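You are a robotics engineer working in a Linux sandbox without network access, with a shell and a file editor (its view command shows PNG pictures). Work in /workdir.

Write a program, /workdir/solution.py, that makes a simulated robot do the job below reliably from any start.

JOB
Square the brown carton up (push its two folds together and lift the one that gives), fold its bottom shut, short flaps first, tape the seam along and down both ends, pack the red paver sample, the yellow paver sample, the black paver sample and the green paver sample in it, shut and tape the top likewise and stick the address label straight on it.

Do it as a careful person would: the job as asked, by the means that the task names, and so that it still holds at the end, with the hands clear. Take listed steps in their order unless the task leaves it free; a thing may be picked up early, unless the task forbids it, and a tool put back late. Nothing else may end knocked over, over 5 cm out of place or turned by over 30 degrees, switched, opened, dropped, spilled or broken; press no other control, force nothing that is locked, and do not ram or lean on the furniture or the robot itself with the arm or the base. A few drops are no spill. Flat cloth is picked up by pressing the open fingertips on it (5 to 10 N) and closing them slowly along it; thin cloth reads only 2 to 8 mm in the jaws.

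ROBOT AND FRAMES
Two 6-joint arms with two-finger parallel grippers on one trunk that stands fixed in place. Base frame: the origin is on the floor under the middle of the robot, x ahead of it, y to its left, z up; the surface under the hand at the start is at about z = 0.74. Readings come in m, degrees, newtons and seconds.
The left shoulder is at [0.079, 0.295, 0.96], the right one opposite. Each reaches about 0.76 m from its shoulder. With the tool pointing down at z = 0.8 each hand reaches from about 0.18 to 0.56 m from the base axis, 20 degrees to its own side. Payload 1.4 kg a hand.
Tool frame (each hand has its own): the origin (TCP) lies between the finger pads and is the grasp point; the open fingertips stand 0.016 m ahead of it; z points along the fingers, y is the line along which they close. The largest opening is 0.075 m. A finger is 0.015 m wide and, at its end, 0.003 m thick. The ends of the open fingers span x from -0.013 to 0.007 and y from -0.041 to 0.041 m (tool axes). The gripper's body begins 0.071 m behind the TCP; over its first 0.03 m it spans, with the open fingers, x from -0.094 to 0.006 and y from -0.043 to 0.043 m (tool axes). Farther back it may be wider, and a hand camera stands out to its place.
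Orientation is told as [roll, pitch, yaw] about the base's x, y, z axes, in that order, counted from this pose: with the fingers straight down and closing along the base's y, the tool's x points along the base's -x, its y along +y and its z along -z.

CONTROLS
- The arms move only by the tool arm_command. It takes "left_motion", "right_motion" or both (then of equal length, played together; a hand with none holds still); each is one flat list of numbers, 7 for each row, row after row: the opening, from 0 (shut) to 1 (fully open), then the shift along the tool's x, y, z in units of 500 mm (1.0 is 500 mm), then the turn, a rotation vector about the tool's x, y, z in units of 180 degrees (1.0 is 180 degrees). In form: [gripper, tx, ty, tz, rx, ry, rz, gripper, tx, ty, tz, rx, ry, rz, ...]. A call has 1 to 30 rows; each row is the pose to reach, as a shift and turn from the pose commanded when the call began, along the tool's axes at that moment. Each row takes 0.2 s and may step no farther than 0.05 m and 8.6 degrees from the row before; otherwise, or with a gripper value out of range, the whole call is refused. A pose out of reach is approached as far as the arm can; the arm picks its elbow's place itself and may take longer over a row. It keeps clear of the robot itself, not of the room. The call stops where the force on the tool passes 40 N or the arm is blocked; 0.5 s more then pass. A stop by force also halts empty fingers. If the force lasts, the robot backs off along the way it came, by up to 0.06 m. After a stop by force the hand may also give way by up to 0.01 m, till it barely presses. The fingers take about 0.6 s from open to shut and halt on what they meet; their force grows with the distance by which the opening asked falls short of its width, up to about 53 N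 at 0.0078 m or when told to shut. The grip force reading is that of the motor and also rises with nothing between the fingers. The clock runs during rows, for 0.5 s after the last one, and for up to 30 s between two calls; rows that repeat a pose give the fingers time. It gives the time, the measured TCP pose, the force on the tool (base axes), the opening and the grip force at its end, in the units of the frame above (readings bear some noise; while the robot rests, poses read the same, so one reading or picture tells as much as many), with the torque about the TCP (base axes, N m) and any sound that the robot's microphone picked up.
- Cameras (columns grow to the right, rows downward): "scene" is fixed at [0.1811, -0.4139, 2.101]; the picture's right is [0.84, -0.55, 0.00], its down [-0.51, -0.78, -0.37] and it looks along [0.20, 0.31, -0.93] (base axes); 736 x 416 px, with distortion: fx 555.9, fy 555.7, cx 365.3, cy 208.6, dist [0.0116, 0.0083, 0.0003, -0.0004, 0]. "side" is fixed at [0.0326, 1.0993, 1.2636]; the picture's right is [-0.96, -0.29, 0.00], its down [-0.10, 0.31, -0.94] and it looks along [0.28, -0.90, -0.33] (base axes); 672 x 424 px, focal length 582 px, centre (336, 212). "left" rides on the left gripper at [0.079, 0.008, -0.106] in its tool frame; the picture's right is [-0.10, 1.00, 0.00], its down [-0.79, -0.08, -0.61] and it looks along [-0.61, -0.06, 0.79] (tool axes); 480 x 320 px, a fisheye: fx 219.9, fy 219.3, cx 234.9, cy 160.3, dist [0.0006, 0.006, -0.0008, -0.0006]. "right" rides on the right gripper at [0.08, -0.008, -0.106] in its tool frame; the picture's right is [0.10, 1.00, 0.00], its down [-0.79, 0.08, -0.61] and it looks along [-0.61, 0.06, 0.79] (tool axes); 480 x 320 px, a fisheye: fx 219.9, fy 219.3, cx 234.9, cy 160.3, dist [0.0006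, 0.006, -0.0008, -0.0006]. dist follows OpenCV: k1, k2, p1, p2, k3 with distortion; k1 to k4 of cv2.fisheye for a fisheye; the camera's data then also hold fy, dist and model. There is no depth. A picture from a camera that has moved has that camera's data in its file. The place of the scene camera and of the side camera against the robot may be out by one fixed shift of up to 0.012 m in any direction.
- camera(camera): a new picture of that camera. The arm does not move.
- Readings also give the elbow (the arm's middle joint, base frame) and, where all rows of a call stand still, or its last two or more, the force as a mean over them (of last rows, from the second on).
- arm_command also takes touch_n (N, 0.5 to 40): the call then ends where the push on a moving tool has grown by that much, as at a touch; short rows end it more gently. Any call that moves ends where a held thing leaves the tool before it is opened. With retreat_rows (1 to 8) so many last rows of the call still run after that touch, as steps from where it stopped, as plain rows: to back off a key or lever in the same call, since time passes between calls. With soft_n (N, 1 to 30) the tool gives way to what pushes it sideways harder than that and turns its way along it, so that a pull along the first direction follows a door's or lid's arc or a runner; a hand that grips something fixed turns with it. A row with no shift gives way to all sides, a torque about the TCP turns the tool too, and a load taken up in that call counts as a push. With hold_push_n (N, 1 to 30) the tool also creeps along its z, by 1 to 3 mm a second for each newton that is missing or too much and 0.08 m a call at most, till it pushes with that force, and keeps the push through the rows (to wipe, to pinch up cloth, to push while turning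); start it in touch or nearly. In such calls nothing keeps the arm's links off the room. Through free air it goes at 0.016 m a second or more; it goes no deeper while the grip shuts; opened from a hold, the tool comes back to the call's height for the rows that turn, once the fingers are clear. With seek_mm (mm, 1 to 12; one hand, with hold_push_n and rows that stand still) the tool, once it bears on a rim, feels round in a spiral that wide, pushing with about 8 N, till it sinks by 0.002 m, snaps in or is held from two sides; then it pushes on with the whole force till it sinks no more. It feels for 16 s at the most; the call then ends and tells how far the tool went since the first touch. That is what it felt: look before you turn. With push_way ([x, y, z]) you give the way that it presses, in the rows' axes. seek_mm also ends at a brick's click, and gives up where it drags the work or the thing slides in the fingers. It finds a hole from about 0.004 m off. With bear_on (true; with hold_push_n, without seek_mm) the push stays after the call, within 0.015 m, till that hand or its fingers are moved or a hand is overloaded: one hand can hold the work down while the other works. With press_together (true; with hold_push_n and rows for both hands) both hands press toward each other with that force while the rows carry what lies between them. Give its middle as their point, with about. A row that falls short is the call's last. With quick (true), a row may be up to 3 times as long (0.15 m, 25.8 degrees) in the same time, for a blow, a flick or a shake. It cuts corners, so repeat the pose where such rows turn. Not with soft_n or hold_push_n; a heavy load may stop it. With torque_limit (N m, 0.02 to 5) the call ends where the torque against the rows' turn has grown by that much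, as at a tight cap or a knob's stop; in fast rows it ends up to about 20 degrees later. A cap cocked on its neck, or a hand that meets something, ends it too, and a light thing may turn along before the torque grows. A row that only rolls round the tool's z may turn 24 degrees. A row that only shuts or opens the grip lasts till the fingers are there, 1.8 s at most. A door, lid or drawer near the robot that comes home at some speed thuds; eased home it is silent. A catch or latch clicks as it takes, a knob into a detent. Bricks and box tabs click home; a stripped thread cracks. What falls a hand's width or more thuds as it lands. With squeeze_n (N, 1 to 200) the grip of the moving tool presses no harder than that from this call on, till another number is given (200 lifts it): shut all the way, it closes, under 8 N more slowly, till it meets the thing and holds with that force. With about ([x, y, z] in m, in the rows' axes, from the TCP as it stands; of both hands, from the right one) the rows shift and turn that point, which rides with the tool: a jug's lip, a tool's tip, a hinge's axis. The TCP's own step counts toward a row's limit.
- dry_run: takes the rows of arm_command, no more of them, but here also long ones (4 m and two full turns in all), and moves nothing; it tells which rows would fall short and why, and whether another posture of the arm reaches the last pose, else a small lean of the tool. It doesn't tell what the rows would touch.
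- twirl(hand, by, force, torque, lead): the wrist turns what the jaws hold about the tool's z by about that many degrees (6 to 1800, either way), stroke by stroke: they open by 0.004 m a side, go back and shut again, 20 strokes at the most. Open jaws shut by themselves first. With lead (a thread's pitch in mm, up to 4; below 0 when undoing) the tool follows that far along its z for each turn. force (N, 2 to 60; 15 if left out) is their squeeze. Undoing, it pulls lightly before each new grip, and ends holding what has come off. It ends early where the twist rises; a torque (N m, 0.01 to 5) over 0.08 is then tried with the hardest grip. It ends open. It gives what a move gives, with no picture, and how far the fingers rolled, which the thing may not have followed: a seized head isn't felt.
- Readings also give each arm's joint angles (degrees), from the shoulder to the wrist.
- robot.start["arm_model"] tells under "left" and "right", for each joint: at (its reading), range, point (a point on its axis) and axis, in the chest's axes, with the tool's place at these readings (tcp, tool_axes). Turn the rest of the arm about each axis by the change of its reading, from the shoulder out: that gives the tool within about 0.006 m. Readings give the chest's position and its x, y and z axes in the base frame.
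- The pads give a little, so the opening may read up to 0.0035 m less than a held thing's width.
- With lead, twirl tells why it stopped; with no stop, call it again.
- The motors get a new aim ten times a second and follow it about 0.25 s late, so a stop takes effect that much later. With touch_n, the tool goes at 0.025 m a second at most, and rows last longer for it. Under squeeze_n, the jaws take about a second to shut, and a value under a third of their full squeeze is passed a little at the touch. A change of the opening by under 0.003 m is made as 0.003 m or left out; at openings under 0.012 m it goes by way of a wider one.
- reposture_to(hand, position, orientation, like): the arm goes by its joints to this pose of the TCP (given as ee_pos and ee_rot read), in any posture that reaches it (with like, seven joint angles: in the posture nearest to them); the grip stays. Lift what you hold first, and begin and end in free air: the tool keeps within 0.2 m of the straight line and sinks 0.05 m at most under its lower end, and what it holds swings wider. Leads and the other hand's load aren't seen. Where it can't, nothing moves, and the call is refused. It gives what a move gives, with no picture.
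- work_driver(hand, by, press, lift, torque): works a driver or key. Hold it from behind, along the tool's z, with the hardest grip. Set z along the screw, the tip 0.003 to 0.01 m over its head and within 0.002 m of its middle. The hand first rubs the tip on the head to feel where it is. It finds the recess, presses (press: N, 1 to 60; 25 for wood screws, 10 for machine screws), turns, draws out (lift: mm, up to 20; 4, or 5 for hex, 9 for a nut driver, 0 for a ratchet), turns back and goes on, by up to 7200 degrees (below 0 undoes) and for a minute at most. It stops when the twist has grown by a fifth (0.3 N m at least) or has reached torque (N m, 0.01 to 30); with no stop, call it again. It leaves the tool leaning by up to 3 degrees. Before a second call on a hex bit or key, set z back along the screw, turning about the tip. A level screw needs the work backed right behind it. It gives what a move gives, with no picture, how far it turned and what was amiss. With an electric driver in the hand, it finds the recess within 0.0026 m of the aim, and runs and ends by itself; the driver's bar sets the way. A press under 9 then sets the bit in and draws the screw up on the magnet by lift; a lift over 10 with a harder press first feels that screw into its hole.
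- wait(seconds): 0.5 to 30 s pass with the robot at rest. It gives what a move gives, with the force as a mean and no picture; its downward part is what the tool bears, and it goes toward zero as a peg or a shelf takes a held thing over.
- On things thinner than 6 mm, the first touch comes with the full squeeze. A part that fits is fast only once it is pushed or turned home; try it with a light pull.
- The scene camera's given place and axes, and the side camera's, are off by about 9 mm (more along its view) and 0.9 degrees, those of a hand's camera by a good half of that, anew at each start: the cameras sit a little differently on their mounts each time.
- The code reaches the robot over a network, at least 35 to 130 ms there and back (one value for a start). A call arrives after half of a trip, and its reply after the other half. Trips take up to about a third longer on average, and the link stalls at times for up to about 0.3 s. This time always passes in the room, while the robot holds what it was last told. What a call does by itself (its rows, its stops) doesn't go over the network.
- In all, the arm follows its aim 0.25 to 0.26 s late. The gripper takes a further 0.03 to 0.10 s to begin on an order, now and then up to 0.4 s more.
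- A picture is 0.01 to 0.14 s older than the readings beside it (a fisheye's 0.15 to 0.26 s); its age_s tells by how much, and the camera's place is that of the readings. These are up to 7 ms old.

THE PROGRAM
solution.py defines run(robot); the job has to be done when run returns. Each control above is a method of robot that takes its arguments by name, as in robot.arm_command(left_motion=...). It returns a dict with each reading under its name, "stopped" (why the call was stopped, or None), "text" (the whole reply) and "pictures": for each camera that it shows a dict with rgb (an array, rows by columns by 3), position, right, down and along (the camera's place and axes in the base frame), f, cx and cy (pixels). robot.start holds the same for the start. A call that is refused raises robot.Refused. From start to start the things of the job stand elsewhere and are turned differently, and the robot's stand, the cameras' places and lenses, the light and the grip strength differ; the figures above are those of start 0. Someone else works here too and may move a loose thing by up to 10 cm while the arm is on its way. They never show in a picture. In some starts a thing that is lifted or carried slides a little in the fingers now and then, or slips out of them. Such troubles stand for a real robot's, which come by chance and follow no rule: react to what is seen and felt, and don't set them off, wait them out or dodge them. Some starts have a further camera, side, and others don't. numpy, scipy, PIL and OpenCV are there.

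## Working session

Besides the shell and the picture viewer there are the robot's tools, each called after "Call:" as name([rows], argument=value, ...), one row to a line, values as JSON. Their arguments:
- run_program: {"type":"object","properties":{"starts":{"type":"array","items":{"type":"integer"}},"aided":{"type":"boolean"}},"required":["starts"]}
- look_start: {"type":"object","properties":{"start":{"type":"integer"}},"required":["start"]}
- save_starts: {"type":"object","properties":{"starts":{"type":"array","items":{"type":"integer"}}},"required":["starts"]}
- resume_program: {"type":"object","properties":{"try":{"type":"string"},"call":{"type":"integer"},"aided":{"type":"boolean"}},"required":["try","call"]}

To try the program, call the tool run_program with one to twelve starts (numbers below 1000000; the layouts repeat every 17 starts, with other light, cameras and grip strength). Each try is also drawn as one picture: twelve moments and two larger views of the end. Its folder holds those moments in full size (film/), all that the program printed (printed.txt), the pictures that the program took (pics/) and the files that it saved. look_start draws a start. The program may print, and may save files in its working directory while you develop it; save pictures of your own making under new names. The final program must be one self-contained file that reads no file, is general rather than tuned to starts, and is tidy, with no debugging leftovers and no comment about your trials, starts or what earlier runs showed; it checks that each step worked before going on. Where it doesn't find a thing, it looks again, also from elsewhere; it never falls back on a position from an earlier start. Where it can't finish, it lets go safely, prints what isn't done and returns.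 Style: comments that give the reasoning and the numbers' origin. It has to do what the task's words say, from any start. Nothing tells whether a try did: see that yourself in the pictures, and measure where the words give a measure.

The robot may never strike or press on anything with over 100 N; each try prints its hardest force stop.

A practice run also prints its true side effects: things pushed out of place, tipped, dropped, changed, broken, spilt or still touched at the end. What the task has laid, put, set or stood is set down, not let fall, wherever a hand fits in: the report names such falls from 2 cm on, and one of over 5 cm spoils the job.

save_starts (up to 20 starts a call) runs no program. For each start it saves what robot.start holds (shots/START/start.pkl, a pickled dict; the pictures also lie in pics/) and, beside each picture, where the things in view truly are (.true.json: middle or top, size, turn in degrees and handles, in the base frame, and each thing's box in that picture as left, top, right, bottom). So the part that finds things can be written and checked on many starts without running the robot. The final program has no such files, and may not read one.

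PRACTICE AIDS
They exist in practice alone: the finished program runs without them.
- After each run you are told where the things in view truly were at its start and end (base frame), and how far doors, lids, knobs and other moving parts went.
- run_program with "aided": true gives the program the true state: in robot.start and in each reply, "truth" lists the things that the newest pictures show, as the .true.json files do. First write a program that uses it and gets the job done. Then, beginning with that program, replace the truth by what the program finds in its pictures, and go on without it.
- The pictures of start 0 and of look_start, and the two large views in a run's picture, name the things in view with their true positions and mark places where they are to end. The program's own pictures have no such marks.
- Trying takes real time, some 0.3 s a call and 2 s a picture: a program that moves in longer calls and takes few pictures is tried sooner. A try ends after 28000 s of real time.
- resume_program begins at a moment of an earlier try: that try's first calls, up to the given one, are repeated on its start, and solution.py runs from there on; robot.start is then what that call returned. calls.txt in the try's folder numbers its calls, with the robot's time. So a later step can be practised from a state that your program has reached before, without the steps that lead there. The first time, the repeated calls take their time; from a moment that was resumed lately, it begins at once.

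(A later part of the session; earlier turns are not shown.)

Call:
run_program(starts=[51,52,53,54,56,57,58,60,62,64,66,67], aided=true)

```text
start 51: the program ran to its end; ended at 234 s after 151 calls; force stops 0; side effects: none; picture: runs/073_start51/film.png
truly, at the start (base frame, m): brown carton middle [0.521, -0.101, 0.742], turned -109.0 degrees; paver sample middle [0.324, 0.241, 0.757], turned -135.0 degrees; brown carton inside top [0.481, -0.087, 0.818], turned -109.0 degrees; paver sample middle [0.338, -0.013, 0.757], turned 6.0 degrees; paver sample middle [0.487, 0.12, 0.757], turned -85.0 degrees; paver sample middle [0.443, 0.233, 0.757], turned 75.0 degrees; address label middle [0.58, 0.12, 0.815], turned -90.0 degrees; brown carton front bottom flap middle [0.439, -0.073, 0.742], turned to 0.0 degrees (shut 90.0, open 0.0); brown carton left bottom flap middle [0.454, -0.041, 0.748], turned to 0.0 degrees (shut 90.0, open 0.0); brown carton back bottom flap middle [0.392, -0.215, 0.751], turned to 0.0 degrees (shut 90.0, open 0.0); brown carton right bottom flap middle [0.384, -0.25, 0.744], turned to -0.0 degrees (shut 90.0, open 0.0); brown carton left wall middle [0.532, -0.068, 0.748], turned to 2.0 degrees (shut 90.0, open 0.0); brown carton back wall middle [0.473, -0.243, 0.751], turned to 178.0 degrees (shut 90.0, open 0.0); brown carton left top flap middle [0.611, -0.094, 0.748], turned to 0.0 degrees (shut 90.0, open 0.0); brown carton front top flap middle [0.603, -0.128, 0.742], turned to 0.0 degrees (shut 90.0, open 0.0); brown carton back top flap middle [0.555, -0.27, 0.751], turned to 0.0 degrees (shut 90.0, open 0.0)
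truly, at the end (base frame, m): brown carton middle [0.454, -0.151, 0.742], turned -83.0 degrees; paver sample middle [0.324, 0.241, 0.757], turned -135.0 degrees; brown carton inside top [0.413, -0.156, 0.818], turned -83.0 degrees; paver sample middle [0.401, 0.326, 0.757], turned 91.0 degrees; paver sample middle [0.487, 0.12, 0.757], turned -85.0 degrees; paver sample middle [0.443, 0.233, 0.757], turned 75.0 degrees; address label middle [0.58, 0.12, 0.815], turned -90.0 degrees; brown carton left wall middle [0.45, -0.116, 0.748], turned to 2.0 degrees (shut 90.0, open 0.0); brown carton left bottom flap middle [0.368, -0.126, 0.748], turned to 0.4 degrees (shut 90.0, open 0.0); brown carton left top flap middle [0.532, -0.106, 0.748], turned to 0.0 degrees (shut 90.0, open 0.0); brown carton back wall middle [0.473, -0.3, 0.751], turned to 178.0 degrees (shut 90.0, open 0.0); brown carton front bottom flap middle [0.369, -0.162, 0.742], turned to 0.0 degrees (shut 90.0, open 0.0); red tape gun middle [0.4, -0.598, 0.769], turned 39.0 degrees; brown carton front top flap middle [0.54, -0.141, 0.742], turned to 0.0 degrees (shut 90.0, open 0.0); brown carton back bottom flap middle [0.387, -0.31, 0.751], turned to -0.2 degrees (shut 90.0, open 0.0); brown carton back top flap middle [0.558, -0.289, 0.751], turned to 0.0 degrees (shut 90.0, open 0.0)
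truly, parts that move: brown carton front bottom flap turns from 90 (shut) to 0 (open) degrees: 0 at the start, 0 to 0 on the way, 0 at the end; brown carton left bottom flap turns from 90 (shut) to 0 (open) degrees: 0 at the start, 0 to 0.4 on the way, 0.4 at the end; brown carton back bottom flap turns from 90 (shut) to 0 (open) degrees: 0 at the start, -0.2 to 0 on the way, -0.2 at the end; brown carton right bottom flap turns from 90 (shut) to 0 (open) degrees: -0 at the start, -0 to 0.6 on the way, 0.5 at the end; brown carton left wall turns from 90 (shut) to 0 (open) degrees: 2 at the start, 2 to 2 on the way, 2 at the end; brown carton back wall turns from 90 (shut) to 0 (open) degrees: 178 at the start, 178 to 178 on the way, 178 at the end; brown carton left top flap turns from 90 (shut) to 0 (open) degrees: 0 at the start, 0 to 0 on the way, 0 at the end; brown carton front top flap turns from 90 (shut) to 0 (open) degrees: 0 at the start, 0 to 0 on the way, 0 at the end
FAILED 2 square the carton up ['square_up:532', 'pop:487', 'slide_carton:471'] Failed('cannot slide the flat carton into reach')

start 52: the program ran to its end; ended at 195 s after 143 calls; force stops 7, the hardest at 40 N; side effects: none; picture: runs/073_start52/film.png
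truly, at the start (base frame, m): brown carton middle [0.46, -0.175, 0.742], turned -90.0 degrees; paver sample middle [0.415, 0.079, 0.757], turned 72.0 degrees; brown carton inside top [0.418, -0.175, 0.818], turned -90.0 degrees; paver sample middle [0.339, 0.185, 0.757], turned -156.0 degrees; paver sample middle [0.434, 0.185, 0.757], turned 142.0 degrees; paver sample middle [0.539, 0.182, 0.757], turned -102.0 degrees; address label middle [0.58, 0.07, 0.815], turned -90.0 degrees; brown carton left bottom flap middle [0.378, -0.14, 0.748], turned to 0.0 degrees (shut 90.0, open 0.0); brown carton front bottom flap middle [0.374, -0.175, 0.742], turned to 0.0 degrees (shut 90.0, open 0.0); brown carton left wall middle [0.46, -0.14, 0.748], turned to 2.0 degrees (shut 90.0, open 0.0); brown carton back bottom flap middle [0.374, -0.325, 0.751], turned to 0.0 degrees (shut 90.0, open 0.0); brown carton right bottom flap middle [0.378, -0.36, 0.744], turned to -0.0 degrees (shut 90.0, open 0.0); brown carton left top flap middle [0.542, -0.14, 0.748], turned to 0.0 degrees (shut 90.0, open 0.0); brown carton back wall middle [0.46, -0.325, 0.751], turned to 178.0 degrees (shut 90.0, open 0.0); brown carton front top flap middle [0.546, -0.175, 0.742], turned to 0.0 degrees (shut 90.0, open 0.0)
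truly, at the end (base frame, m): brown carton middle [0.46, -0.164, 0.742], turned -80.0 degrees; paver sample middle [0.405, 0.296, 0.757], turned 90.0 degrees; brown carton inside top [0.419, -0.171, 0.818], turned -80.0 degrees; paver sample middle [0.339, 0.185, 0.757], turned -156.0 degrees; paver sample middle [0.434, 0.185, 0.757], turned 142.0 degrees; paver sample middle [0.539, 0.182, 0.757], turned -102.0 degrees; address label middle [0.58, 0.07, 0.815], turned -90.0 degrees; brown carton right wall middle [0.493, -0.346, 0.744], turned to 2.0 degrees (shut 90.0, open 0.0); brown carton left wall middle [0.454, -0.129, 0.748], turned to 2.0 degrees (shut 90.0, open 0.0); brown carton right bottom flap middle [0.412, -0.36, 0.744], turned to -0.0 degrees (shut 90.0, open 0.0); brown carton left bottom flap middle [0.373, -0.144, 0.748], turned to 0.0 degrees (shut 90.0, open 0.0); brown carton back wall middle [0.487, -0.311, 0.751], turned to 178.0 degrees (shut 90.0, open 0.0); brown carton left top flap middle [0.535, -0.115, 0.748], turned to 0.0 degrees (shut 90.0, open 0.0); brown carton back bottom flap middle [0.402, -0.326, 0.751], turned to 0.0 degrees (shut 90.0, open 0.0); brown carton front bottom flap middle [0.375, -0.179, 0.742], turned to 0.0 degrees (shut 90.0, open 0.0); brown carton back top flap middle [0.572, -0.296, 0.751], turned to 0.0 degrees (shut 90.0, open 0.0)
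truly, parts that move: brown carton left bottom flap turns from 90 (shut) to 0 (open) degrees: 0 at the start, 0 to 0 on the way, 0 at the end; brown carton front bottom flap turns from 90 (shut) to 0 (open) degrees: 0 at the start, 0 to 0 on the way, 0 at the end; brown carton left wall turns from 90 (shut) to 0 (open) degrees: 2 at the start, 2 to 2 on the way, 2 at the end; brown carton back bottom flap turns from 90 (shut) to 0 (open) degrees: 0 at the start, 0 to 0 on the way, 0 at the end; brown carton right bottom flap turns from 90 (shut) to 0 (open) degrees: -0 at the start, -0 to -0 on the way, -0 at the end; brown carton left top flap turns from 90 (shut) to 0 (open) degrees: 0 at the start, 0 to 0 on the way, 0 at the end; brown carton back wall turns from 90 (shut) to 0 (open) degrees: 178 at the start, 178 to 178 on the way, 178 at the end; brown carton front top flap turns from 90 (shut) to 0 (open) degrees: 0 at the start, 0 to 0 on the way, 0 at the end
FAILED 2 square the carton up ['square_up:532', 'pop:487', 'slide_carton:471'] Failed('cannot slide the flat carton into reach')

start 53: the program ran to its end; ended at 233 s after 166 calls; force stops 8, the hardest at 40 N; side effects: none; picture: runs/073_start53/film.png
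truly, at the start (base frame, m): brown carton middle [0.395, -0.164, 0.742], turned -66.0 degrees; paver sample middle [0.368, 0.21, 0.757], turned 87.0 degrees; brown carton inside top [0.357, -0.181, 0.818], turned -66.0 degrees; paver sample middle [0.356, 0.071, 0.757], turned -89.0 degrees; paver sample middle [0.614, -0.033, 0.757], turned 124.0 degrees; paver sample middle [0.486, 0.204, 0.757], turned 22.0 degrees; address label middle [0.583, 0.218, 0.815], turned -95.0 degrees; brown carton back bottom flap middle [0.378, -0.336, 0.751], turned to 0.0 degrees (shut 90.0, open 0.0); brown carton right bottom flap middle [0.396, -0.366, 0.744], turned to -0.0 degrees (shut 90.0, open 0.0); brown carton back wall middle [0.457, -0.3, 0.751], turned to 178.0 degrees (shut 90.0, open 0.0); brown carton right wall middle [0.471, -0.333, 0.744], turned to 2.0 degrees (shut 90.0, open 0.0); red tape gun middle [0.517, -0.472, 0.769], turned -3.0 degrees; brown carton front bottom flap middle [0.317, -0.199, 0.742], turned to 0.0 degrees (shut 90.0, open 0.0); brown carton left bottom flap middle [0.306, -0.165, 0.748], turned to 0.0 degrees (shut 90.0, open 0.0); brown carton back top flap middle [0.535, -0.265, 0.751], turned to 0.0 degrees (shut 90.0, open 0.0); brown carton left wall middle [0.381, -0.132, 0.748], turned to 2.0 degrees (shut 90.0, open 0.0)
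truly, at the end (base frame, m): brown carton middle [0.395, -0.164, 0.742], turned -66.0 degrees; paver sample middle [0.368, 0.21, 0.757], turned 87.0 degrees; brown carton inside top [0.357, -0.181, 0.818], turned -66.0 degrees; paver sample middle [0.392, 0.304, 0.757], turned -89.0 degrees; paver sample middle [0.572, 0.065, 0.757], turned 94.0 degrees; paver sample middle [0.486, 0.204, 0.757], turned 22.0 degrees; address label middle [0.583, 0.218, 0.815], turned -95.0 degrees; brown carton right wall middle [0.471, -0.333, 0.744], turned to 2.0 degrees (shut 90.0, open 0.0); brown carton left wall middle [0.381, -0.132, 0.748], turned to 2.0 degrees (shut 90.0, open 0.0); brown carton right bottom flap middle [0.396, -0.366, 0.744], turned to -0.0 degrees (shut 90.0, open 0.0); brown carton back wall middle [0.457, -0.3, 0.751], turned to 178.0 degrees (shut 90.0, open 0.0); brown carton left bottom flap middle [0.306, -0.165, 0.748], turned to 0.0 degrees (shut 90.0, open 0.0); brown carton left top flap middle [0.456, -0.098, 0.748], turned to 0.0 degrees (shut 90.0, open 0.0); brown carton back bottom flap middle [0.378, -0.336, 0.751], turned to 0.0 degrees (shut 90.0, open 0.0); brown carton back top flap middle [0.535, -0.265, 0.751], turned to 0.0 degrees (shut 90.0, open 0.0); red tape gun middle [0.402, -0.601, 0.769], turned 39.0 degrees
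truly, parts that move: brown carton back bottom flap turns from 90 (shut) to 0 (open) degrees: 0 at the start, 0 to 0 on the way, 0 at the end; brown carton right bottom flap turns from 90 (shut) to 0 (open) degrees: -0 at the start, -0 to -0 on the way, -0 at the end; brown carton back wall turns from 90 (shut) to 0 (open) degrees: 178 at the start, 178 to 178 on the way, 178 at the end; brown carton right wall turns from 90 (shut) to 0 (open) degrees: 2 at the start, 2 to 2 on the way, 2 at the end; brown carton front bottom flap turns from 90 (shut) to 0 (open) degrees: 0 at the start, 0 to 0 on the way, 0 at the end; brown carton left bottom flap turns from 90 (shut) to 0 (open) degrees: 0 at the start, 0 to 0 on the way, 0 at the end; brown carton back top flap turns from 90 (shut) to 0 (open) degrees: 0 at the start, 0 to 0 on the way, 0 at the end; brown carton left wall turns from 90 (shut) to 0 (open) degrees: 2 at the start, 2 to 2 on the way, 2 at the end
FAILED 2 square the carton up ['square_up:532', 'pop:487', 'slide_carton:471'] Failed('cannot slide the flat carton into reach')

start 54: the program ran to its end; ended at 214 s after 144 calls; force stops 8, the hardest at 40 N; side effects: none; picture: runs/073_start54/film.png
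truly, at the start (base frame, m): brown carton middle [0.377, -0.113, 0.742], turned -6.0 degrees; paver sample middle [0.397, 0.194, 0.757], turned -162.0 degrees; brown carton inside top [0.373, -0.155, 0.818], turned -6.0 degrees; paver sample middle [0.285, 0.099, 0.757], turned -66.0 degrees; paver sample middle [0.301, 0.272, 0.757], turned 157.0 degrees; paver sample middle [0.383, 0.074, 0.757], turned 174.0 degrees; address label middle [0.532, 0.138, 0.815], turned -114.0 degrees; brown carton left wall middle [0.342, -0.109, 0.748], turned to 2.0 degrees (shut 90.0, open 0.0); brown carton left bottom flap middle [0.334, -0.191, 0.748], turned to 0.0 degrees (shut 90.0, open 0.0); brown carton left top flap middle [0.351, -0.027, 0.748], turned to 0.0 degrees (shut 90.0, open 0.0); brown carton front bottom flap middle [0.369, -0.199, 0.742], turned to 0.0 degrees (shut 90.0, open 0.0); brown carton front top flap middle [0.386, -0.027, 0.742], turned to 0.0 degrees (shut 90.0, open 0.0); brown carton back wall middle [0.527, -0.128, 0.751], turned to 178.0 degrees (shut 90.0, open 0.0); brown carton back bottom flap middle [0.518, -0.214, 0.751], turned to 0.0 degrees (shut 90.0, open 0.0); brown carton back top flap middle [0.535, -0.042, 0.751], turned to 0.0 degrees (shut 90.0, open 0.0); brown carton right bottom flap middle [0.553, -0.213, 0.744], turned to -0.0 degrees (shut 90.0, open 0.0)
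truly, at the end (base frame, m): brown carton middle [0.377, -0.114, 0.742], turned -5.0 degrees; paver sample middle [0.397, 0.194, 0.757], turned -162.0 degrees; brown carton inside top [0.373, -0.155, 0.819], turned -5.0 degrees; paver sample middle [0.285, 0.099, 0.757], turned -66.0 degrees; paver sample middle [0.301, 0.272, 0.757], turned 157.0 degrees; paver sample middle [0.455, 0.278, 0.757], turned -123.0 degrees; address label middle [0.532, 0.138, 0.815], turned -114.0 degrees; brown carton front bottom flap middle [0.369, -0.199, 0.742], turned to 0.0 degrees (shut 90.0, open 0.0); brown carton left bottom flap middle [0.335, -0.192, 0.748], turned to 0.0 degrees (shut 90.0, open 0.0); brown carton front top flap middle [0.386, -0.028, 0.742], turned to -0.0 degrees (shut 90.0, open 0.0); brown carton left top flap middle [0.35, -0.028, 0.748], turned to 0.0 degrees (shut 90.0, open 0.0); brown carton left wall middle [0.342, -0.11, 0.748], turned to 2.0 degrees (shut 90.0, open 0.0); brown carton back bottom flap middle [0.518, -0.214, 0.751], turned to 0.0 degrees (shut 90.0, open 0.0); brown carton back top flap middle [0.535, -0.042, 0.751], turned to 0.0 degrees (shut 90.0, open 0.0); label feeder middle [0.556, 0.127, 0.777], turned -114.0 degrees; brown carton right bottom flap middle [0.554, -0.213, 0.744], turned to -0.0 degrees (shut 90.0, open 0.0)
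truly, parts that move: brown carton left wall turns from 90 (shut) to 0 (open) degrees: 2 at the start, 2 to 2 on the way, 2 at the end; brown carton left bottom flap turns from 90 (shut) to 0 (open) degrees: 0 at the start, 0 to 0 on the way, 0 at the end; brown carton left top flap turns from 90 (shut) to 0 (open) degrees: 0 at the start, 0 to 0 on the way, 0 at the end; brown carton front bottom flap turns from 90 (shut) to 0 (open) degrees: 0 at the start, 0 to 0 on the way, 0 at the end; brown carton front top flap turns from 90 (shut) to 0 (open) degrees: 0 at the start, 0 to 0 on the way, -0 at the end; brown carton back wall turns from 90 (shut) to 0 (open) degrees: 178 at the start, 178 to 178 on the way, 178 at the end; brown carton back bottom flap turns from 90 (shut) to 0 (open) degrees: 0 at the start, 0 to 0 on the way, 0 at the end; brown carton back top flap turns from 90 (shut) to 0 (open) degrees: 0 at the start, 0 to 0 on the way, 0 at the end
FAILED 2 square the carton up ['square_up:532', 'pop:487', 'slide_carton:471'] Failed('cannot slide the flat carton into reach')

start 56: the program ran to its end; ended at 103 s after 61 calls; force stops 0; side effects: none; picture: runs/073_start56/film.png
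truly, at the start (base frame, m): brown carton middle [0.495, -0.102, 0.742], turned -78.0 degrees; paver sample middle [0.373, 0.096, 0.757], turned -90.0 degrees; brown carton inside top [0.454, -0.111, 0.818], turned -78.0 degrees; paver sample middle [0.248, 0.319, 0.757], turned 38.0 degrees; paver sample middle [0.344, 0.204, 0.757], turned 92.0 degrees; paver sample middle [0.242, 0.015, 0.757], turned -154.0 degrees; address label middle [0.475, 0.232, 0.815], turned -101.0 degrees; brown carton left bottom flap middle [0.407, -0.085, 0.748], turned to 0.0 degrees (shut 90.0, open 0.0); brown carton front bottom flap middle [0.411, -0.12, 0.742], turned to 0.1 degrees (shut 90.0, open 0.0); label feeder middle [0.501, 0.227, 0.777], turned -101.0 degrees; brown carton left wall middle [0.488, -0.068, 0.748], turned to 2.0 degrees (shut 90.0, open 0.0); brown carton back bottom flap middle [0.443, -0.267, 0.751], turned to 0.0 degrees (shut 90.0, open 0.0); brown carton left top flap middle [0.568, -0.05, 0.748], turned to 0.0 degrees (shut 90.0, open 0.0); brown carton right bottom flap middle [0.454, -0.3, 0.744], turned to -0.0 degrees (shut 90.0, open 0.0); brown carton back wall middle [0.527, -0.248, 0.751], turned to 178.0 degrees (shut 90.0, open 0.0); brown carton front top flap middle [0.58, -0.084, 0.742], turned to 0.0 degrees (shut 90.0, open 0.0)
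truly, at the end (base frame, m): paver sample middle [0.373, 0.096, 0.757], turned -90.0 degrees; brown carton inside top [0.454, -0.111, 0.818], turned -78.0 degrees; paver sample middle [0.248, 0.319, 0.757], turned 38.0 degrees; paver sample middle [0.344, 0.204, 0.757], turned 92.0 degrees; paver sample middle [0.242, 0.015, 0.757], turned -154.0 degrees; address label middle [0.475, 0.232, 0.815], turned -101.0 degrees; red tape gun middle [0.423, -0.439, 0.769], turned -5.0 degrees
truly, parts that move: brown carton left bottom flap turns from 90 (shut) to 0 (open) degrees: 0 at the start, 0 to 0 on the way, 0 at the end; brown carton front bottom flap turns from 90 (shut) to 0 (open) degrees: 0.1 at the start, 0.1 to 0.1 on the way, 0.1 at the end; brown carton left wall turns from 90 (shut) to 0 (open) degrees: 2 at the start, 2 to 2 on the way, 2 at the end; brown carton back bottom flap turns from 90 (shut) to 0 (open) degrees: 0 at the start, 0 to 0 on the way, 0 at the end; brown carton left top flap turns from 90 (shut) to 0 (open) degrees: 0 at the start, 0 to 0 on the way, 0 at the end; brown carton right bottom flap turns from 90 (shut) to 0 (open) degrees: -0 at the start, -0 to -0 on the way, -0 at the end; brown carton back wall turns from 90 (shut) to 0 (open) degrees: 178 at the start, 178 to 178 on the way, 178 at the end; brown carton front top flap turns from 90 (shut) to 0 (open) degrees: 0 at the start, 0 to 0 on the way, 0 at the end
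FAILED 0 look the table over ['survey:207', 'find:145'] Failed('cannot find the gun')

start 57: the program ran to its end; ended at 192 s after 127 calls; force stops 3, the hardest at 40 N; side effects: none; picture: runs/073_start57/film.png
truly, at the start (base frame, m): paver sample middle [0.539, 0.232, 0.757], turned 59.0 degrees; brown carton inside top [0.464, -0.144, 0.818], turned -110.0 degrees; paver sample middle [0.411, 0.155, 0.757], turned -96.0 degrees; paver sample middle [0.396, 0.244, 0.757], turned 97.0 degrees; paver sample middle [0.548, 0.123, 0.757], turned 46.0 degrees; address label middle [0.693, 0.14, 0.815], turned -77.0 degrees; brown carton left bottom flap middle [0.439, -0.097, 0.748], turned to 0.0 degrees (shut 90.0, open 0.0); brown carton front bottom flap middle [0.423, -0.129, 0.742], turned to 0.0 degrees (shut 90.0, open 0.0); brown carton back bottom flap middle [0.371, -0.27, 0.751], turned to 0.0 degrees (shut 90.0, open 0.0); brown carton right bottom flap middle [0.362, -0.304, 0.744], turned to -0.0 degrees (shut 90.0, open 0.0); brown carton left wall middle [0.516, -0.126, 0.748], turned to 2.0 degrees (shut 90.0, open 0.0); brown carton back wall middle [0.452, -0.3, 0.751], turned to 178.0 degrees (shut 90.0, open 0.0); brown carton right wall middle [0.44, -0.333, 0.744], turned to 2.0 degrees (shut 90.0, open 0.0); label feeder middle [0.718, 0.146, 0.777], turned -77.0 degrees; brown carton left top flap middle [0.593, -0.155, 0.748], turned to 0.0 degrees (shut 90.0, open 0.0); brown carton front top flap middle [0.585, -0.189, 0.742], turned to 0.0 degrees (shut 90.0, open 0.0)
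truly, at the end (base frame, m): brown carton middle [0.48, -0.138, 0.742], turned -94.0 degrees; paver sample middle [0.539, 0.232, 0.757], turned 59.0 degrees; brown carton inside top [0.438, -0.136, 0.818], turned -94.0 degrees; paver sample middle [0.411, 0.155, 0.757], turned -96.0 degrees; paver sample middle [0.396, 0.244, 0.757], turned 97.0 degrees; paver sample middle [0.548, 0.123, 0.757], turned 46.0 degrees; address label middle [0.693, 0.14, 0.815], turned -77.0 degrees; brown carton left bottom flap middle [0.4, -0.098, 0.748], turned to 0.0 degrees (shut 90.0, open 0.0); brown carton left wall middle [0.483, -0.103, 0.748], turned to 2.0 degrees (shut 90.0, open 0.0); brown carton right top flap middle [0.55, -0.329, 0.744], turned to -0.0 degrees (shut 90.0, open 0.0); brown carton right wall middle [0.468, -0.323, 0.744], turned to 2.0 degrees (shut 90.0, open 0.0); brown carton front bottom flap middle [0.394, -0.133, 0.742], turned to 0.1 degrees (shut 90.0, open 0.0); brown carton back top flap middle [0.556, -0.294, 0.751], turned to 0.0 degrees (shut 90.0, open 0.0); brown carton back wall middle [0.47, -0.288, 0.751], turned to 178.0 degrees (shut 90.0, open 0.0); brown carton left top flap middle [0.565, -0.109, 0.748], turned to 0.0 degrees (shut 90.0, open 0.0); red tape gun middle [0.431, -0.603, 0.769], turned 39.0 degrees
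truly, parts that move: brown carton left bottom flap turns from 90 (shut) to 0 (open) degrees: 0 at the start, 0 to 0 on the way, 0 at the end; brown carton front bottom flap turns from 90 (shut) to 0 (open) degrees: 0 at the start, 0 to 0.1 on the way, 0.1 at the end; brown carton back bottom flap turns from 90 (shut) to 0 (open) degrees: 0 at the start, 0 to 0 on the way, 0 at the end; brown carton right bottom flap turns from 90 (shut) to 0 (open) degrees: -0 at the start, -0 to -0 on the way, -0 at the end; brown carton left wall turns from 90 (shut) to 0 (open) degrees: 2 at the start, 2 to 2 on the way, 2 at the end; brown carton back wall turns from 90 (shut) to 0 (open) degrees: 178 at the start, 178 to 178 on the way, 178 at the end; brown carton right wall turns from 90 (shut) to 0 (open) degrees: 2 at the start, 2 to 2 on the way, 2 at the end; brown carton left top flap turns from 90 (shut) to 0 (open) degrees: 0 at the start, 0 to 0 on the way, 0 at the end
FAILED 2 square the carton up ['square_up:532', 'pop:487', 'slide_carton:471'] Failed('cannot slide the flat carton into reach')

start 58: the program ran to its end; ended at 217 s after 141 calls; force stops 8, the hardest at 43 N; side effects: none; picture: runs/073_start58/film.png
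truly, at the start (base frame, m): brown carton middle [0.341, -0.108, 0.742], turned -78.0 degrees; paver sample middle [0.312, 0.133, 0.757], turned -97.0 degrees; brown carton inside top [0.299, -0.116, 0.818], turned -78.0 degrees; paver sample middle [0.291, 0.273, 0.757], turned -113.0 degrees; paver sample middle [0.411, 0.092, 0.757], turned -107.0 degrees; paver sample middle [0.382, 0.259, 0.757], turned 12.0 degrees; address label middle [0.549, 0.183, 0.815], turned -55.0 degrees; brown carton left bottom flap middle [0.253, -0.09, 0.748], turned to 0.0 degrees (shut 90.0, open 0.0); brown carton left wall middle [0.333, -0.073, 0.748], turned to 2.0 degrees (shut 90.0, open 0.0); brown carton front bottom flap middle [0.256, -0.125, 0.742], turned to 0.0 degrees (shut 90.0, open 0.0); brown carton left top flap middle [0.414, -0.056, 0.748], turned to 0.0 degrees (shut 90.0, open 0.0); brown carton front top flap middle [0.425, -0.09, 0.742], turned to 0.0 degrees (shut 90.0, open 0.0); brown carton back bottom flap middle [0.287, -0.272, 0.751], turned to 0.0 degrees (shut 90.0, open 0.0); brown carton back wall middle [0.371, -0.254, 0.751], turned to 178.0 degrees (shut 90.0, open 0.0); brown carton back top flap middle [0.456, -0.237, 0.751], turned to 0.0 degrees (shut 90.0, open 0.0); label feeder middle [0.57, 0.198, 0.777], turned -55.0 degrees
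truly, at the end (base frame, m): brown carton middle [0.34, -0.101, 0.742], turned -79.0 degrees; paver sample middle [0.312, 0.133, 0.757], turned -97.0 degrees; brown carton inside top [0.299, -0.11, 0.818], turned -79.0 degrees; paver sample middle [0.291, 0.273, 0.757], turned -113.0 degrees; paver sample middle [0.432, 0.155, 0.757], turned -57.0 degrees; paver sample middle [0.382, 0.259, 0.757], turned 12.0 degrees; address label middle [0.549, 0.183, 0.815], turned -55.0 degrees; brown carton left wall middle [0.333, -0.067, 0.748], turned to 2.0 degrees (shut 90.0, open 0.0); brown carton back wall middle [0.369, -0.248, 0.751], turned to 178.0 degrees (shut 90.0, open 0.0); brown carton left bottom flap middle [0.252, -0.083, 0.748], turned to 0.0 degrees (shut 90.0, open 0.0); brown carton left top flap middle [0.414, -0.051, 0.748], turned to 0.0 degrees (shut 90.0, open 0.0); brown carton back bottom flap middle [0.285, -0.265, 0.751], turned to 0.0 degrees (shut 90.0, open 0.0); brown carton back top flap middle [0.454, -0.232, 0.751], turned to 0.0 degrees (shut 90.0, open 0.0); brown carton front bottom flap middle [0.255, -0.118, 0.742], turned to 0.0 degrees (shut 90.0, open 0.0); brown carton front top flap middle [0.425, -0.085, 0.742], turned to 0.0 degrees (shut 90.0, open 0.0); red tape gun middle [0.341, -0.577, 0.769], turned 38.0 degrees
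truly, parts that move: brown carton left bottom flap turns from 90 (shut) to 0 (open) degrees: 0 at the start, 0 to 0 on the way, 0 at the end; brown carton left wall turns from 90 (shut) to 0 (open) degrees: 2 at the start, 2 to 2 on the way, 2 at the end; brown carton front bottom flap turns from 90 (shut) to 0 (open) degrees: 0 at the start, 0 to 0 on the way, 0 at the end; brown carton left top flap turns from 90 (shut) to 0 (open) degrees: 0 at the start, 0 to 0 on the way, 0 at the end; brown carton front top flap turns from 90 (shut) to 0 (open) degrees: 0 at the start, 0 to 0 on the way, 0 at the end; brown carton back bottom flap turns from 90 (shut) to 0 (open) degrees: 0 at the start, 0 to 0 on the way, 0 at the end; brown carton back wall turns from 90 (shut) to 0 (open) degrees: 178 at the start, 178 to 178 on the way, 178 at the end; brown carton back top flap turns from 90 (shut) to 0 (open) degrees: 0 at the start, 0 to 0 on the way, 0 at the end
FAILED 2 square the carton up ['square_up:532', 'pop:487', 'slide_carton:471'] Failed('cannot slide the flat carton into reach')

start 60: the program ran to its end; ended at 189 s after 122 calls; force stops 8, the hardest at 43 N; side effects: none; picture: runs/073_start60/film.png
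truly, at the start (base frame, m): brown carton middle [0.41, -0.025, 0.742], turned -90.0 degrees; paver sample middle [0.312, 0.151, 0.757], turned -53.0 degrees; brown carton inside top [0.368, -0.025, 0.818], turned -90.0 degrees; paver sample middle [0.493, 0.338, 0.757], turned -121.0 degrees; paver sample middle [0.422, 0.204, 0.757], turned -15.0 degrees; paver sample middle [0.299, 0.344, 0.757], turned 126.0 degrees; address label middle [0.53, 0.22, 0.815], turned -90.0 degrees; brown carton left bottom flap middle [0.328, 0.01, 0.748], turned to 0.0 degrees (shut 90.0, open 0.0); brown carton front bottom flap middle [0.324, -0.025, 0.742], turned to 0.0 degrees (shut 90.0, open 0.0); brown carton left wall middle [0.41, 0.01, 0.748], turned to 2.0 degrees (shut 90.0, open 0.0); brown carton back bottom flap middle [0.324, -0.175, 0.751], turned to 0.0 degrees (shut 90.0, open 0.0); brown carton right bottom flap middle [0.328, -0.21, 0.744], turned to -0.0 degrees (shut 90.0, open 0.0); brown carton back wall middle [0.41, -0.175, 0.751], turned to 178.0 degrees (shut 90.0, open 0.0); label feeder middle [0.556, 0.22, 0.777], turned -90.0 degrees; brown carton left top flap middle [0.492, 0.01, 0.748], turned to 0.0 degrees (shut 90.0, open 0.0); brown carton front top flap middle [0.496, -0.025, 0.742], turned to 0.0 degrees (shut 90.0, open 0.0)
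truly, at the end (base frame, m): brown carton middle [0.41, -0.025, 0.742], turned -90.0 degrees; paver sample middle [0.312, 0.151, 0.757], turned -53.0 degrees; brown carton inside top [0.368, -0.025, 0.818], turned -90.0 degrees; paver sample middle [0.493, 0.338, 0.757], turned -121.0 degrees; paver sample middle [0.422, 0.204, 0.757], turned -15.0 degrees; paver sample middle [0.299, 0.344, 0.757], turned 126.0 degrees; address label middle [0.53, 0.22, 0.815], turned -90.0 degrees; brown carton left wall middle [0.41, 0.01, 0.748], turned to 2.0 degrees (shut 90.0, open 0.0); brown carton right wall middle [0.41, -0.21, 0.744], turned to 2.0 degrees (shut 90.0, open 0.0); brown carton left bottom flap middle [0.328, 0.01, 0.748], turned to 0.0 degrees (shut 90.0, open 0.0); brown carton right bottom flap middle [0.328, -0.21, 0.744], turned to -0.0 degrees (shut 90.0, open 0.0); brown carton back wall middle [0.41, -0.175, 0.751], turned to 178.0 degrees (shut 90.0, open 0.0); brown carton right top flap middle [0.493, -0.21, 0.744], turned to -0.0 degrees (shut 90.0, open 0.0); brown carton left top flap middle [0.492, 0.01, 0.748], turned to 0.0 degrees (shut 90.0, open 0.0); brown carton front bottom flap middle [0.324, -0.025, 0.742], turned to 0.0 degrees (shut 90.0, open 0.0); brown carton back bottom flap middle [0.324, -0.175, 0.751], turned to 0.0 degrees (shut 90.0, open 0.0)
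truly, parts that move: brown carton left bottom flap turns from 90 (shut) to 0 (open) degrees: 0 at the start, 0 to 0 on the way, 0 at the end; brown carton front bottom flap turns from 90 (shut) to 0 (open) degrees: 0 at the start, 0 to 0 on the way, 0 at the end; brown carton left wall turns from 90 (shut) to 0 (open) degrees: 2 at the start, 2 to 2 on the way, 2 at the end; brown carton back bottom flap turns from 90 (shut) to 0 (open) degrees: 0 at the start, 0 to 0 on the way, 0 at the end; brown carton right bottom flap turns from 90 (shut) to 0 (open) degrees: -0 at the start, -0 to -0 on the way, -0 at the end; brown carton back wall turns from 90 (shut) to 0 (open) degrees: 178 at the start, 178 to 178 on the way, 178 at the end; brown carton left top flap turns from 90 (shut) to 0 (open) degrees: 0 at the start, 0 to 0 on the way, 0 at the end; brown carton front top flap turns from 90 (shut) to 0 (open) degrees: 0 at the start, 0 to 0 on the way, 0 at the end
FAILED 2 square the carton up ['square_up:532', 'pop:487', 'slide_carton:471'] Failed('cannot slide the flat carton into reach')

start 62: the program ran to its end; ended at 187 s after 128 calls; force stops 1, the hardest at 40 N; side effects: none; picture: runs/073_start62/film.png
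truly, at the start (base frame, m): brown carton middle [0.489, -0.1, 0.742], turned -66.0 degrees; paver sample middle [0.386, 0.129, 0.757], turned 28.0 degrees; brown carton inside top [0.45, -0.117, 0.818], turned -66.0 degrees; paver sample middle [0.51, 0.339, 0.757], turned 62.0 degrees; paver sample middle [0.461, 0.241, 0.757], turned 148.0 degrees; paver sample middle [0.346, 0.229, 0.757], turned -84.0 degrees; address label middle [0.598, 0.168, 0.815], turned -88.0 degrees; brown carton left bottom flap middle [0.399, -0.101, 0.748], turned to 0.0 degrees (shut 90.0, open 0.0); brown carton front bottom flap middle [0.41, -0.134, 0.742], turned to 0.0 degrees (shut 90.0, open 0.0); brown carton left wall middle [0.475, -0.067, 0.748], turned to 2.0 degrees (shut 90.0, open 0.0); brown carton left top flap middle [0.55, -0.034, 0.748], turned to 0.0 degrees (shut 90.0, open 0.0); brown carton front top flap middle [0.568, -0.065, 0.742], turned to 0.0 degrees (shut 90.0, open 0.0); label feeder middle [0.624, 0.169, 0.777], turned -88.0 degrees; brown carton back bottom flap middle [0.47, -0.272, 0.751], turned to 0.0 degrees (shut 90.0, open 0.0); brown carton back wall middle [0.549, -0.237, 0.751], turned to 178.0 degrees (shut 90.0, open 0.0); brown carton right bottom flap middle [0.488, -0.302, 0.744], turned to -0.0 degrees (shut 90.0, open 0.0)
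truly, at the end (base frame, m): brown carton middle [0.491, -0.109, 0.742], turned -84.0 degrees; paver sample middle [0.386, 0.129, 0.757], turned 28.0 degrees; brown carton inside top [0.449, -0.113, 0.818], turned -84.0 degrees; paver sample middle [0.51, 0.339, 0.757], turned 62.0 degrees; paver sample middle [0.461, 0.241, 0.757], turned 148.0 degrees; paver sample middle [0.346, 0.229, 0.757], turned -84.0 degrees; address label middle [0.598, 0.168, 0.815], turned -88.0 degrees; brown carton left wall middle [0.487, -0.074, 0.748], turned to 2.0 degrees (shut 90.0, open 0.0); brown carton left bottom flap middle [0.405, -0.083, 0.748], turned to 0.0 degrees (shut 90.0, open 0.0); brown carton right wall middle [0.511, -0.293, 0.744], turned to 2.0 degrees (shut 90.0, open 0.0); brown carton right bottom flap middle [0.429, -0.302, 0.744], turned to -0.0 degrees (shut 90.0, open 0.0); brown carton front bottom flap middle [0.405, -0.118, 0.742], turned to 0.0 degrees (shut 90.0, open 0.0); brown carton back wall middle [0.507, -0.257, 0.751], turned to 178.0 degrees (shut 90.0, open 0.0); brown carton left top flap middle [0.569, -0.064, 0.748], turned to 0.0 degrees (shut 90.0, open 0.0); brown carton right top flap middle [0.593, -0.283, 0.744], turned to -0.0 degrees (shut 90.0, open 0.0); brown carton back bottom flap middle [0.422, -0.267, 0.751], turned to 0.0 degrees (shut 90.0, open 0.0)
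truly, parts that move: brown carton left bottom flap turns from 90 (shut) to 0 (open) degrees: 0 at the start, 0 to 0 on the way, 0 at the end; brown carton front bottom flap turns from 90 (shut) to 0 (open) degrees: 0 at the start, 0 to 0 on the way, 0 at the end; brown carton left wall turns from 90 (shut) to 0 (open) degrees: 2 at the start, 2 to 2 on the way, 2 at the end; brown carton left top flap turns from 90 (shut) to 0 (open) degrees: 0 at the start, 0 to 0 on the way, 0 at the end; brown carton front top flap turns from 90 (shut) to 0 (open) degrees: 0 at the start, 0 to 0 on the way, 0 at the end; brown carton back bottom flap turns from 90 (shut) to 0 (open) degrees: 0 at the start, 0 to 0 on the way, 0 at the end; brown carton back wall turns from 90 (shut) to 0 (open) degrees: 178 at the start, 178 to 178 on the way, 178 at the end; brown carton right bottom flap turns from 90 (shut) to 0 (open) degrees: -0 at the start, -0 to -0 on the way, -0 at the end
FAILED 2 square the carton up ['square_up:532', 'pop:487', 'slide_carton:471'] Failed('cannot slide the flat carton into reach')

start 64: the program ran to its end; ended at 420 s after 245 calls; force stops 0; side effects: none; picture: runs/073_start64/film.png
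truly, at the start (base frame, m): brown carton middle [0.4, -0.084, 0.742], turned -106.0 degrees; paver sample middle [0.291, 0.103, 0.757], turned -2.0 degrees; brown carton inside top [0.36, -0.072, 0.818], turned -106.0 degrees; paver sample middle [0.284, 0.258, 0.757], turned 114.0 degrees; paver sample middle [0.39, 0.111, 0.757], turned 134.0 degrees; paver sample middle [0.392, 0.269, 0.757], turned 55.0 degrees; address label middle [0.599, 0.132, 0.815], turned -91.0 degrees; brown carton left bottom flap middle [0.331, -0.027, 0.748], turned to 0.0 degrees (shut 90.0, open 0.0); brown carton front bottom flap middle [0.317, -0.059, 0.742], turned to 0.0 degrees (shut 90.0, open 0.0); brown carton left wall middle [0.41, -0.05, 0.748], turned to 2.0 degrees (shut 90.0, open 0.0); brown carton back bottom flap middle [0.275, -0.203, 0.751], turned to 0.0 degrees (shut 90.0, open 0.0); brown carton back wall middle [0.358, -0.228, 0.751], turned to 178.0 degrees (shut 90.0, open 0.0); brown carton left top flap middle [0.489, -0.074, 0.748], turned to 0.0 degrees (shut 90.0, open 0.0); brown carton front top flap middle [0.483, -0.108, 0.742], turned to 0.0 degrees (shut 90.0, open 0.0); brown carton back top flap middle [0.44, -0.252, 0.751], turned to 0.0 degrees (shut 90.0, open 0.0); label feeder middle [0.625, 0.131, 0.777], turned -91.0 degrees
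truly, at the end (base frame, m): brown carton middle [0.361, -0.055, 0.864], turned -72.0 degrees; paver sample middle [0.364, 0.181, 0.757], turned 56.0 degrees; brown carton inside top [0.434, -0.032, 0.906], turned -72.0 degrees; paver sample middle [0.284, 0.258, 0.757], turned 114.0 degrees; paver sample middle [0.478, 0.197, 0.757], turned 124.0 degrees; paver sample middle [0.392, 0.269, 0.757], turned 55.0 degrees; address label middle [0.599, 0.132, 0.815], turned -91.0 degrees; red tape gun middle [0.3, -0.54, 0.769], turned 54.0 degrees
truly, parts that move: brown carton left bottom flap turns from 90 (shut) to 0 (open) degrees: 0 at the start, 0 to 113.4 on the way, 90 at the end; brown carton front bottom flap turns from 90 (shut) to 0 (open) degrees: 0 at the start, -0.8 to 90.3 on the way, 51.9 at the end; brown carton left wall turns from 90 (shut) to 0 (open) degrees: 2 at the start, 2 to 135 on the way, 89.9 at the end; brown carton back bottom flap turns from 90 (shut) to 0 (open) degrees: 0 at the start, -21.6 to 90.2 on the way, 90.2 at the end; brown carton back wall turns from 90 (shut) to 0 (open) degrees: 178 at the start, 45 to 178 on the way, 92.6 at the end; brown carton left top flap turns from 90 (shut) to 0 (open) degrees: 0 at the start, 0 to 3.2 on the way, 0.8 at the end; brown carton front top flap turns from 90 (shut) to 0 (open) degrees: 0 at the start, -1.8 to 1.5 on the way, 0.6 at the end; brown carton back top flap turns from 90 (shut) to 0 (open) degrees: 0 at the start, -1.9 to 0.7 on the way, -1.9 at the end
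FAILED 6 tape the bottom ['tape:726', 'take:274'] Failed('cannot get hold of the gun')

start 66: the program ran to its end; ended at 419 s after 275 calls; force stops 14, the hardest at 48 N; side effects: none; picture: runs/073_start66/film.png
truly, at the start (base frame, m): brown carton middle [0.391, -0.217, 0.742], turned -10.0 degrees; paver sample middle [0.422, 0.191, 0.757], turned 123.0 degrees; brown carton inside top [0.383, -0.259, 0.818], turned -10.0 degrees; paver sample middle [0.325, 0.116, 0.757], turned -87.0 degrees; paver sample middle [0.427, 0.004, 0.757], turned 9.0 degrees; paver sample middle [0.327, 0.028, 0.757], turned 153.0 degrees; address label middle [0.555, 0.025, 0.815], turned -66.0 degrees; brown carton left top flap middle [0.371, -0.13, 0.748], turned to 0.0 degrees (shut 90.0, open 0.0); brown carton left wall middle [0.356, -0.211, 0.748], turned to 2.0 degrees (shut 90.0, open 0.0); brown carton front top flap middle [0.406, -0.132, 0.742], turned to 0.0 degrees (shut 90.0, open 0.0); brown carton left bottom flap middle [0.342, -0.292, 0.748], turned to 0.0 degrees (shut 90.0, open 0.0); brown carton front bottom flap middle [0.376, -0.302, 0.742], turned to 0.0 degrees (shut 90.0, open 0.0); label feeder middle [0.578, 0.036, 0.777], turned -66.0 degrees; brown carton back top flap middle [0.554, -0.159, 0.751], turned to 0.0 degrees (shut 90.0, open 0.0); brown carton back wall middle [0.538, -0.244, 0.751], turned to 178.0 degrees (shut 90.0, open 0.0); brown carton back bottom flap middle [0.523, -0.329, 0.751], turned to 0.0 degrees (shut 90.0, open 0.0)
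truly, at the end (base frame, m): brown carton middle [0.395, -0.153, 0.742], turned -61.0 degrees; paver sample middle [0.422, 0.191, 0.757], turned 123.0 degrees; brown carton inside top [0.358, -0.174, 0.818], turned -61.0 degrees; paver sample middle [0.325, 0.116, 0.757], turned -87.0 degrees; paver sample middle [0.408, 0.283, 0.757], turned 125.0 degrees; paver sample middle [0.347, 0.341, 0.757], turned -57.0 degrees; address label middle [0.555, 0.025, 0.815], turned -66.0 degrees; brown carton right wall middle [0.485, -0.316, 0.744], turned to 2.0 degrees (shut 90.0, open 0.0); brown carton left wall middle [0.378, -0.122, 0.748], turned to 2.0 degrees (shut 90.0, open 0.0); brown carton right bottom flap middle [0.412, -0.355, 0.744], turned to 0.1 degrees (shut 90.0, open 0.0); brown carton back wall middle [0.467, -0.285, 0.751], turned to 178.0 degrees (shut 90.0, open 0.0); brown carton left bottom flap middle [0.306, -0.162, 0.748], turned to 0.0 degrees (shut 90.0, open 0.0); brown carton left top flap middle [0.451, -0.083, 0.748], turned to -0.0 degrees (shut 90.0, open 0.0); brown carton back bottom flap middle [0.392, -0.326, 0.751], turned to 0.3 degrees (shut 90.0, open 0.0); brown carton back top flap middle [0.543, -0.243, 0.751], turned to 0.0 degrees (shut 90.0, open 0.0); brown carton front bottom flap middle [0.32, -0.195, 0.742], turned to 0.1 degrees (shut 90.0, open 0.0)
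truly, parts that move: brown carton left top flap turns from 90 (shut) to 0 (open) degrees: 0 at the start, 0 to 0 on the way, -0 at the end; brown carton left wall turns from 90 (shut) to 0 (open) degrees: 2 at the start, 2 to 3.1 on the way, 2 at the end; brown carton front top flap turns from 90 (shut) to 0 (open) degrees: 0 at the start, 0 to 0.3 on the way, 0.1 at the end; brown carton left bottom flap turns from 90 (shut) to 0 (open) degrees: 0 at the start, 0 to 0 on the way, 0 at the end; brown carton front bottom flap turns from 90 (shut) to 0 (open) degrees: 0 at the start, 0 to 0.1 on the way, 0.1 at the end; brown carton back top flap turns from 90 (shut) to 0 (open) degrees: 0 at the start, 0 to 0 on the way, 0 at the end; brown carton back wall turns from 90 (shut) to 0 (open) degrees: 178 at the start, 176.9 to 178 on the way, 178 at the end; brown carton back bottom flap turns from 90 (shut) to 0 (open) degrees: 0 at the start, 0 to 0.3 on the way, 0.3 at the end
FAILED 2 square the carton up ['square_up:532', 'pop:487', 'slide_carton:471'] Failed('cannot slide the flat carton into reach')

start 67: the program ran to its end; ended at 265 s after 166 calls; force stops 5, the hardest at 40 N; side effects: none; picture: runs/073_start67/film.png
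truly, at the start (base frame, m): paver sample middle [0.301, -0.005, 0.757], turned -38.0 degrees; brown carton inside top [0.452, -0.169, 0.818], turned -121.0 degrees; paver sample middle [0.319, 0.214, 0.757], turned 101.0 degrees; paver sample middle [0.422, 0.014, 0.757], turned 20.0 degrees; paver sample middle [0.412, 0.211, 0.757], turned 171.0 degrees; address label middle [0.563, 0.047, 0.815], turned -116.0 degrees; brown carton back bottom flap middle [0.337, -0.275, 0.751], turned to 0.0 degrees (shut 90.0, open 0.0); brown carton front bottom flap middle [0.414, -0.146, 0.742], turned to 0.0 degrees (shut 90.0, open 0.0); brown carton left bottom flap middle [0.435, -0.118, 0.748], turned to 0.0 degrees (shut 90.0, open 0.0); brown carton right bottom flap middle [0.322, -0.307, 0.744], turned to -0.0 degrees (shut 90.0, open 0.0); brown carton back wall middle [0.411, -0.319, 0.751], turned to 178.0 degrees (shut 90.0, open 0.0); brown carton left wall middle [0.506, -0.16, 0.748], turned to 2.0 degrees (shut 90.0, open 0.0); brown carton right wall middle [0.393, -0.35, 0.744], turned to 2.0 degrees (shut 90.0, open 0.0); brown carton back top flap middle [0.485, -0.364, 0.751], turned to 0.0 degrees (shut 90.0, open 0.0); brown carton front top flap middle [0.562, -0.235, 0.742], turned to 0.0 degrees (shut 90.0, open 0.0); brown carton left top flap middle [0.577, -0.203, 0.748], turned to 0.0 degrees (shut 90.0, open 0.0)
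truly, at the end (base frame, m): brown carton middle [0.435, -0.191, 0.742], turned -77.0 degrees; paver sample middle [0.522, 0.215, 0.757], turned 123.0 degrees; brown carton inside top [0.394, -0.2, 0.818], turned -77.0 degrees; paver sample middle [0.319, 0.214, 0.757], turned 101.0 degrees; paver sample middle [0.405, 0.321, 0.757], turned 92.0 degrees; paver sample middle [0.412, 0.211, 0.757], turned 171.0 degrees; address label middle [0.563, 0.047, 0.815], turned -116.0 degrees; brown carton right wall middle [0.476, -0.371, 0.744], turned to 2.0 degrees (shut 90.0, open 0.0); brown carton left wall middle [0.428, -0.156, 0.748], turned to 2.0 degrees (shut 90.0, open 0.0); brown carton right bottom flap middle [0.395, -0.389, 0.744], turned to -0.1 degrees (shut 90.0, open 0.0); brown carton left bottom flap middle [0.347, -0.174, 0.748], turned to 0.3 degrees (shut 90.0, open 0.0); brown carton back wall middle [0.468, -0.337, 0.751], turned to 178.0 degrees (shut 90.0, open 0.0); brown carton right top flap middle [0.556, -0.353, 0.744], turned to 0.1 degrees (shut 90.0, open 0.0); brown carton left top flap middle [0.508, -0.138, 0.748], turned to 0.0 degrees (shut 90.0, open 0.0); brown carton back bottom flap middle [0.384, -0.356, 0.751], turned to -0.7 degrees (shut 90.0, open 0.0); brown carton front bottom flap middle [0.351, -0.209, 0.742], turned to 0.0 degrees (shut 90.0, open 0.0)
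truly, parts that move: brown carton back bottom flap turns from 90 (shut) to 0 (open) degrees: 0 at the start, -1 to 0 on the way, -0.7 at the end; brown carton front bottom flap turns from 90 (shut) to 0 (open) degrees: 0 at the start, 0 to 0.3 on the way, 0 at the end; brown carton left bottom flap turns from 90 (shut) to 0 (open) degrees: 0 at the start, 0 to 0.4 on the way, 0.3 at the end; brown carton right bottom flap turns from 90 (shut) to 0 (open) degrees: -0 at the start, -0.1 to -0 on the way, -0.1 at the end; brown carton back wall turns from 90 (shut) to 0 (open) degrees: 178 at the start, 178 to 178 on the way, 178 at the end; brown carton left wall turns from 90 (shut) to 0 (open) degrees: 2 at the start, 2 to 2 on the way, 2 at the end; brown carton right wall turns from 90 (shut) to 0 (open) degrees: 2 at the start, 2 to 2 on the way, 2 at the end; brown carton back top flap turns from 90 (shut) to 0 (open) degrees: 0 at the start, 0 to 0 on the way, 0 at the end
FAILED 2 square the carton up ['square_up:532', 'pop:487', 'slide_carton:471'] Failed('cannot slide the flat carton into reach')
```

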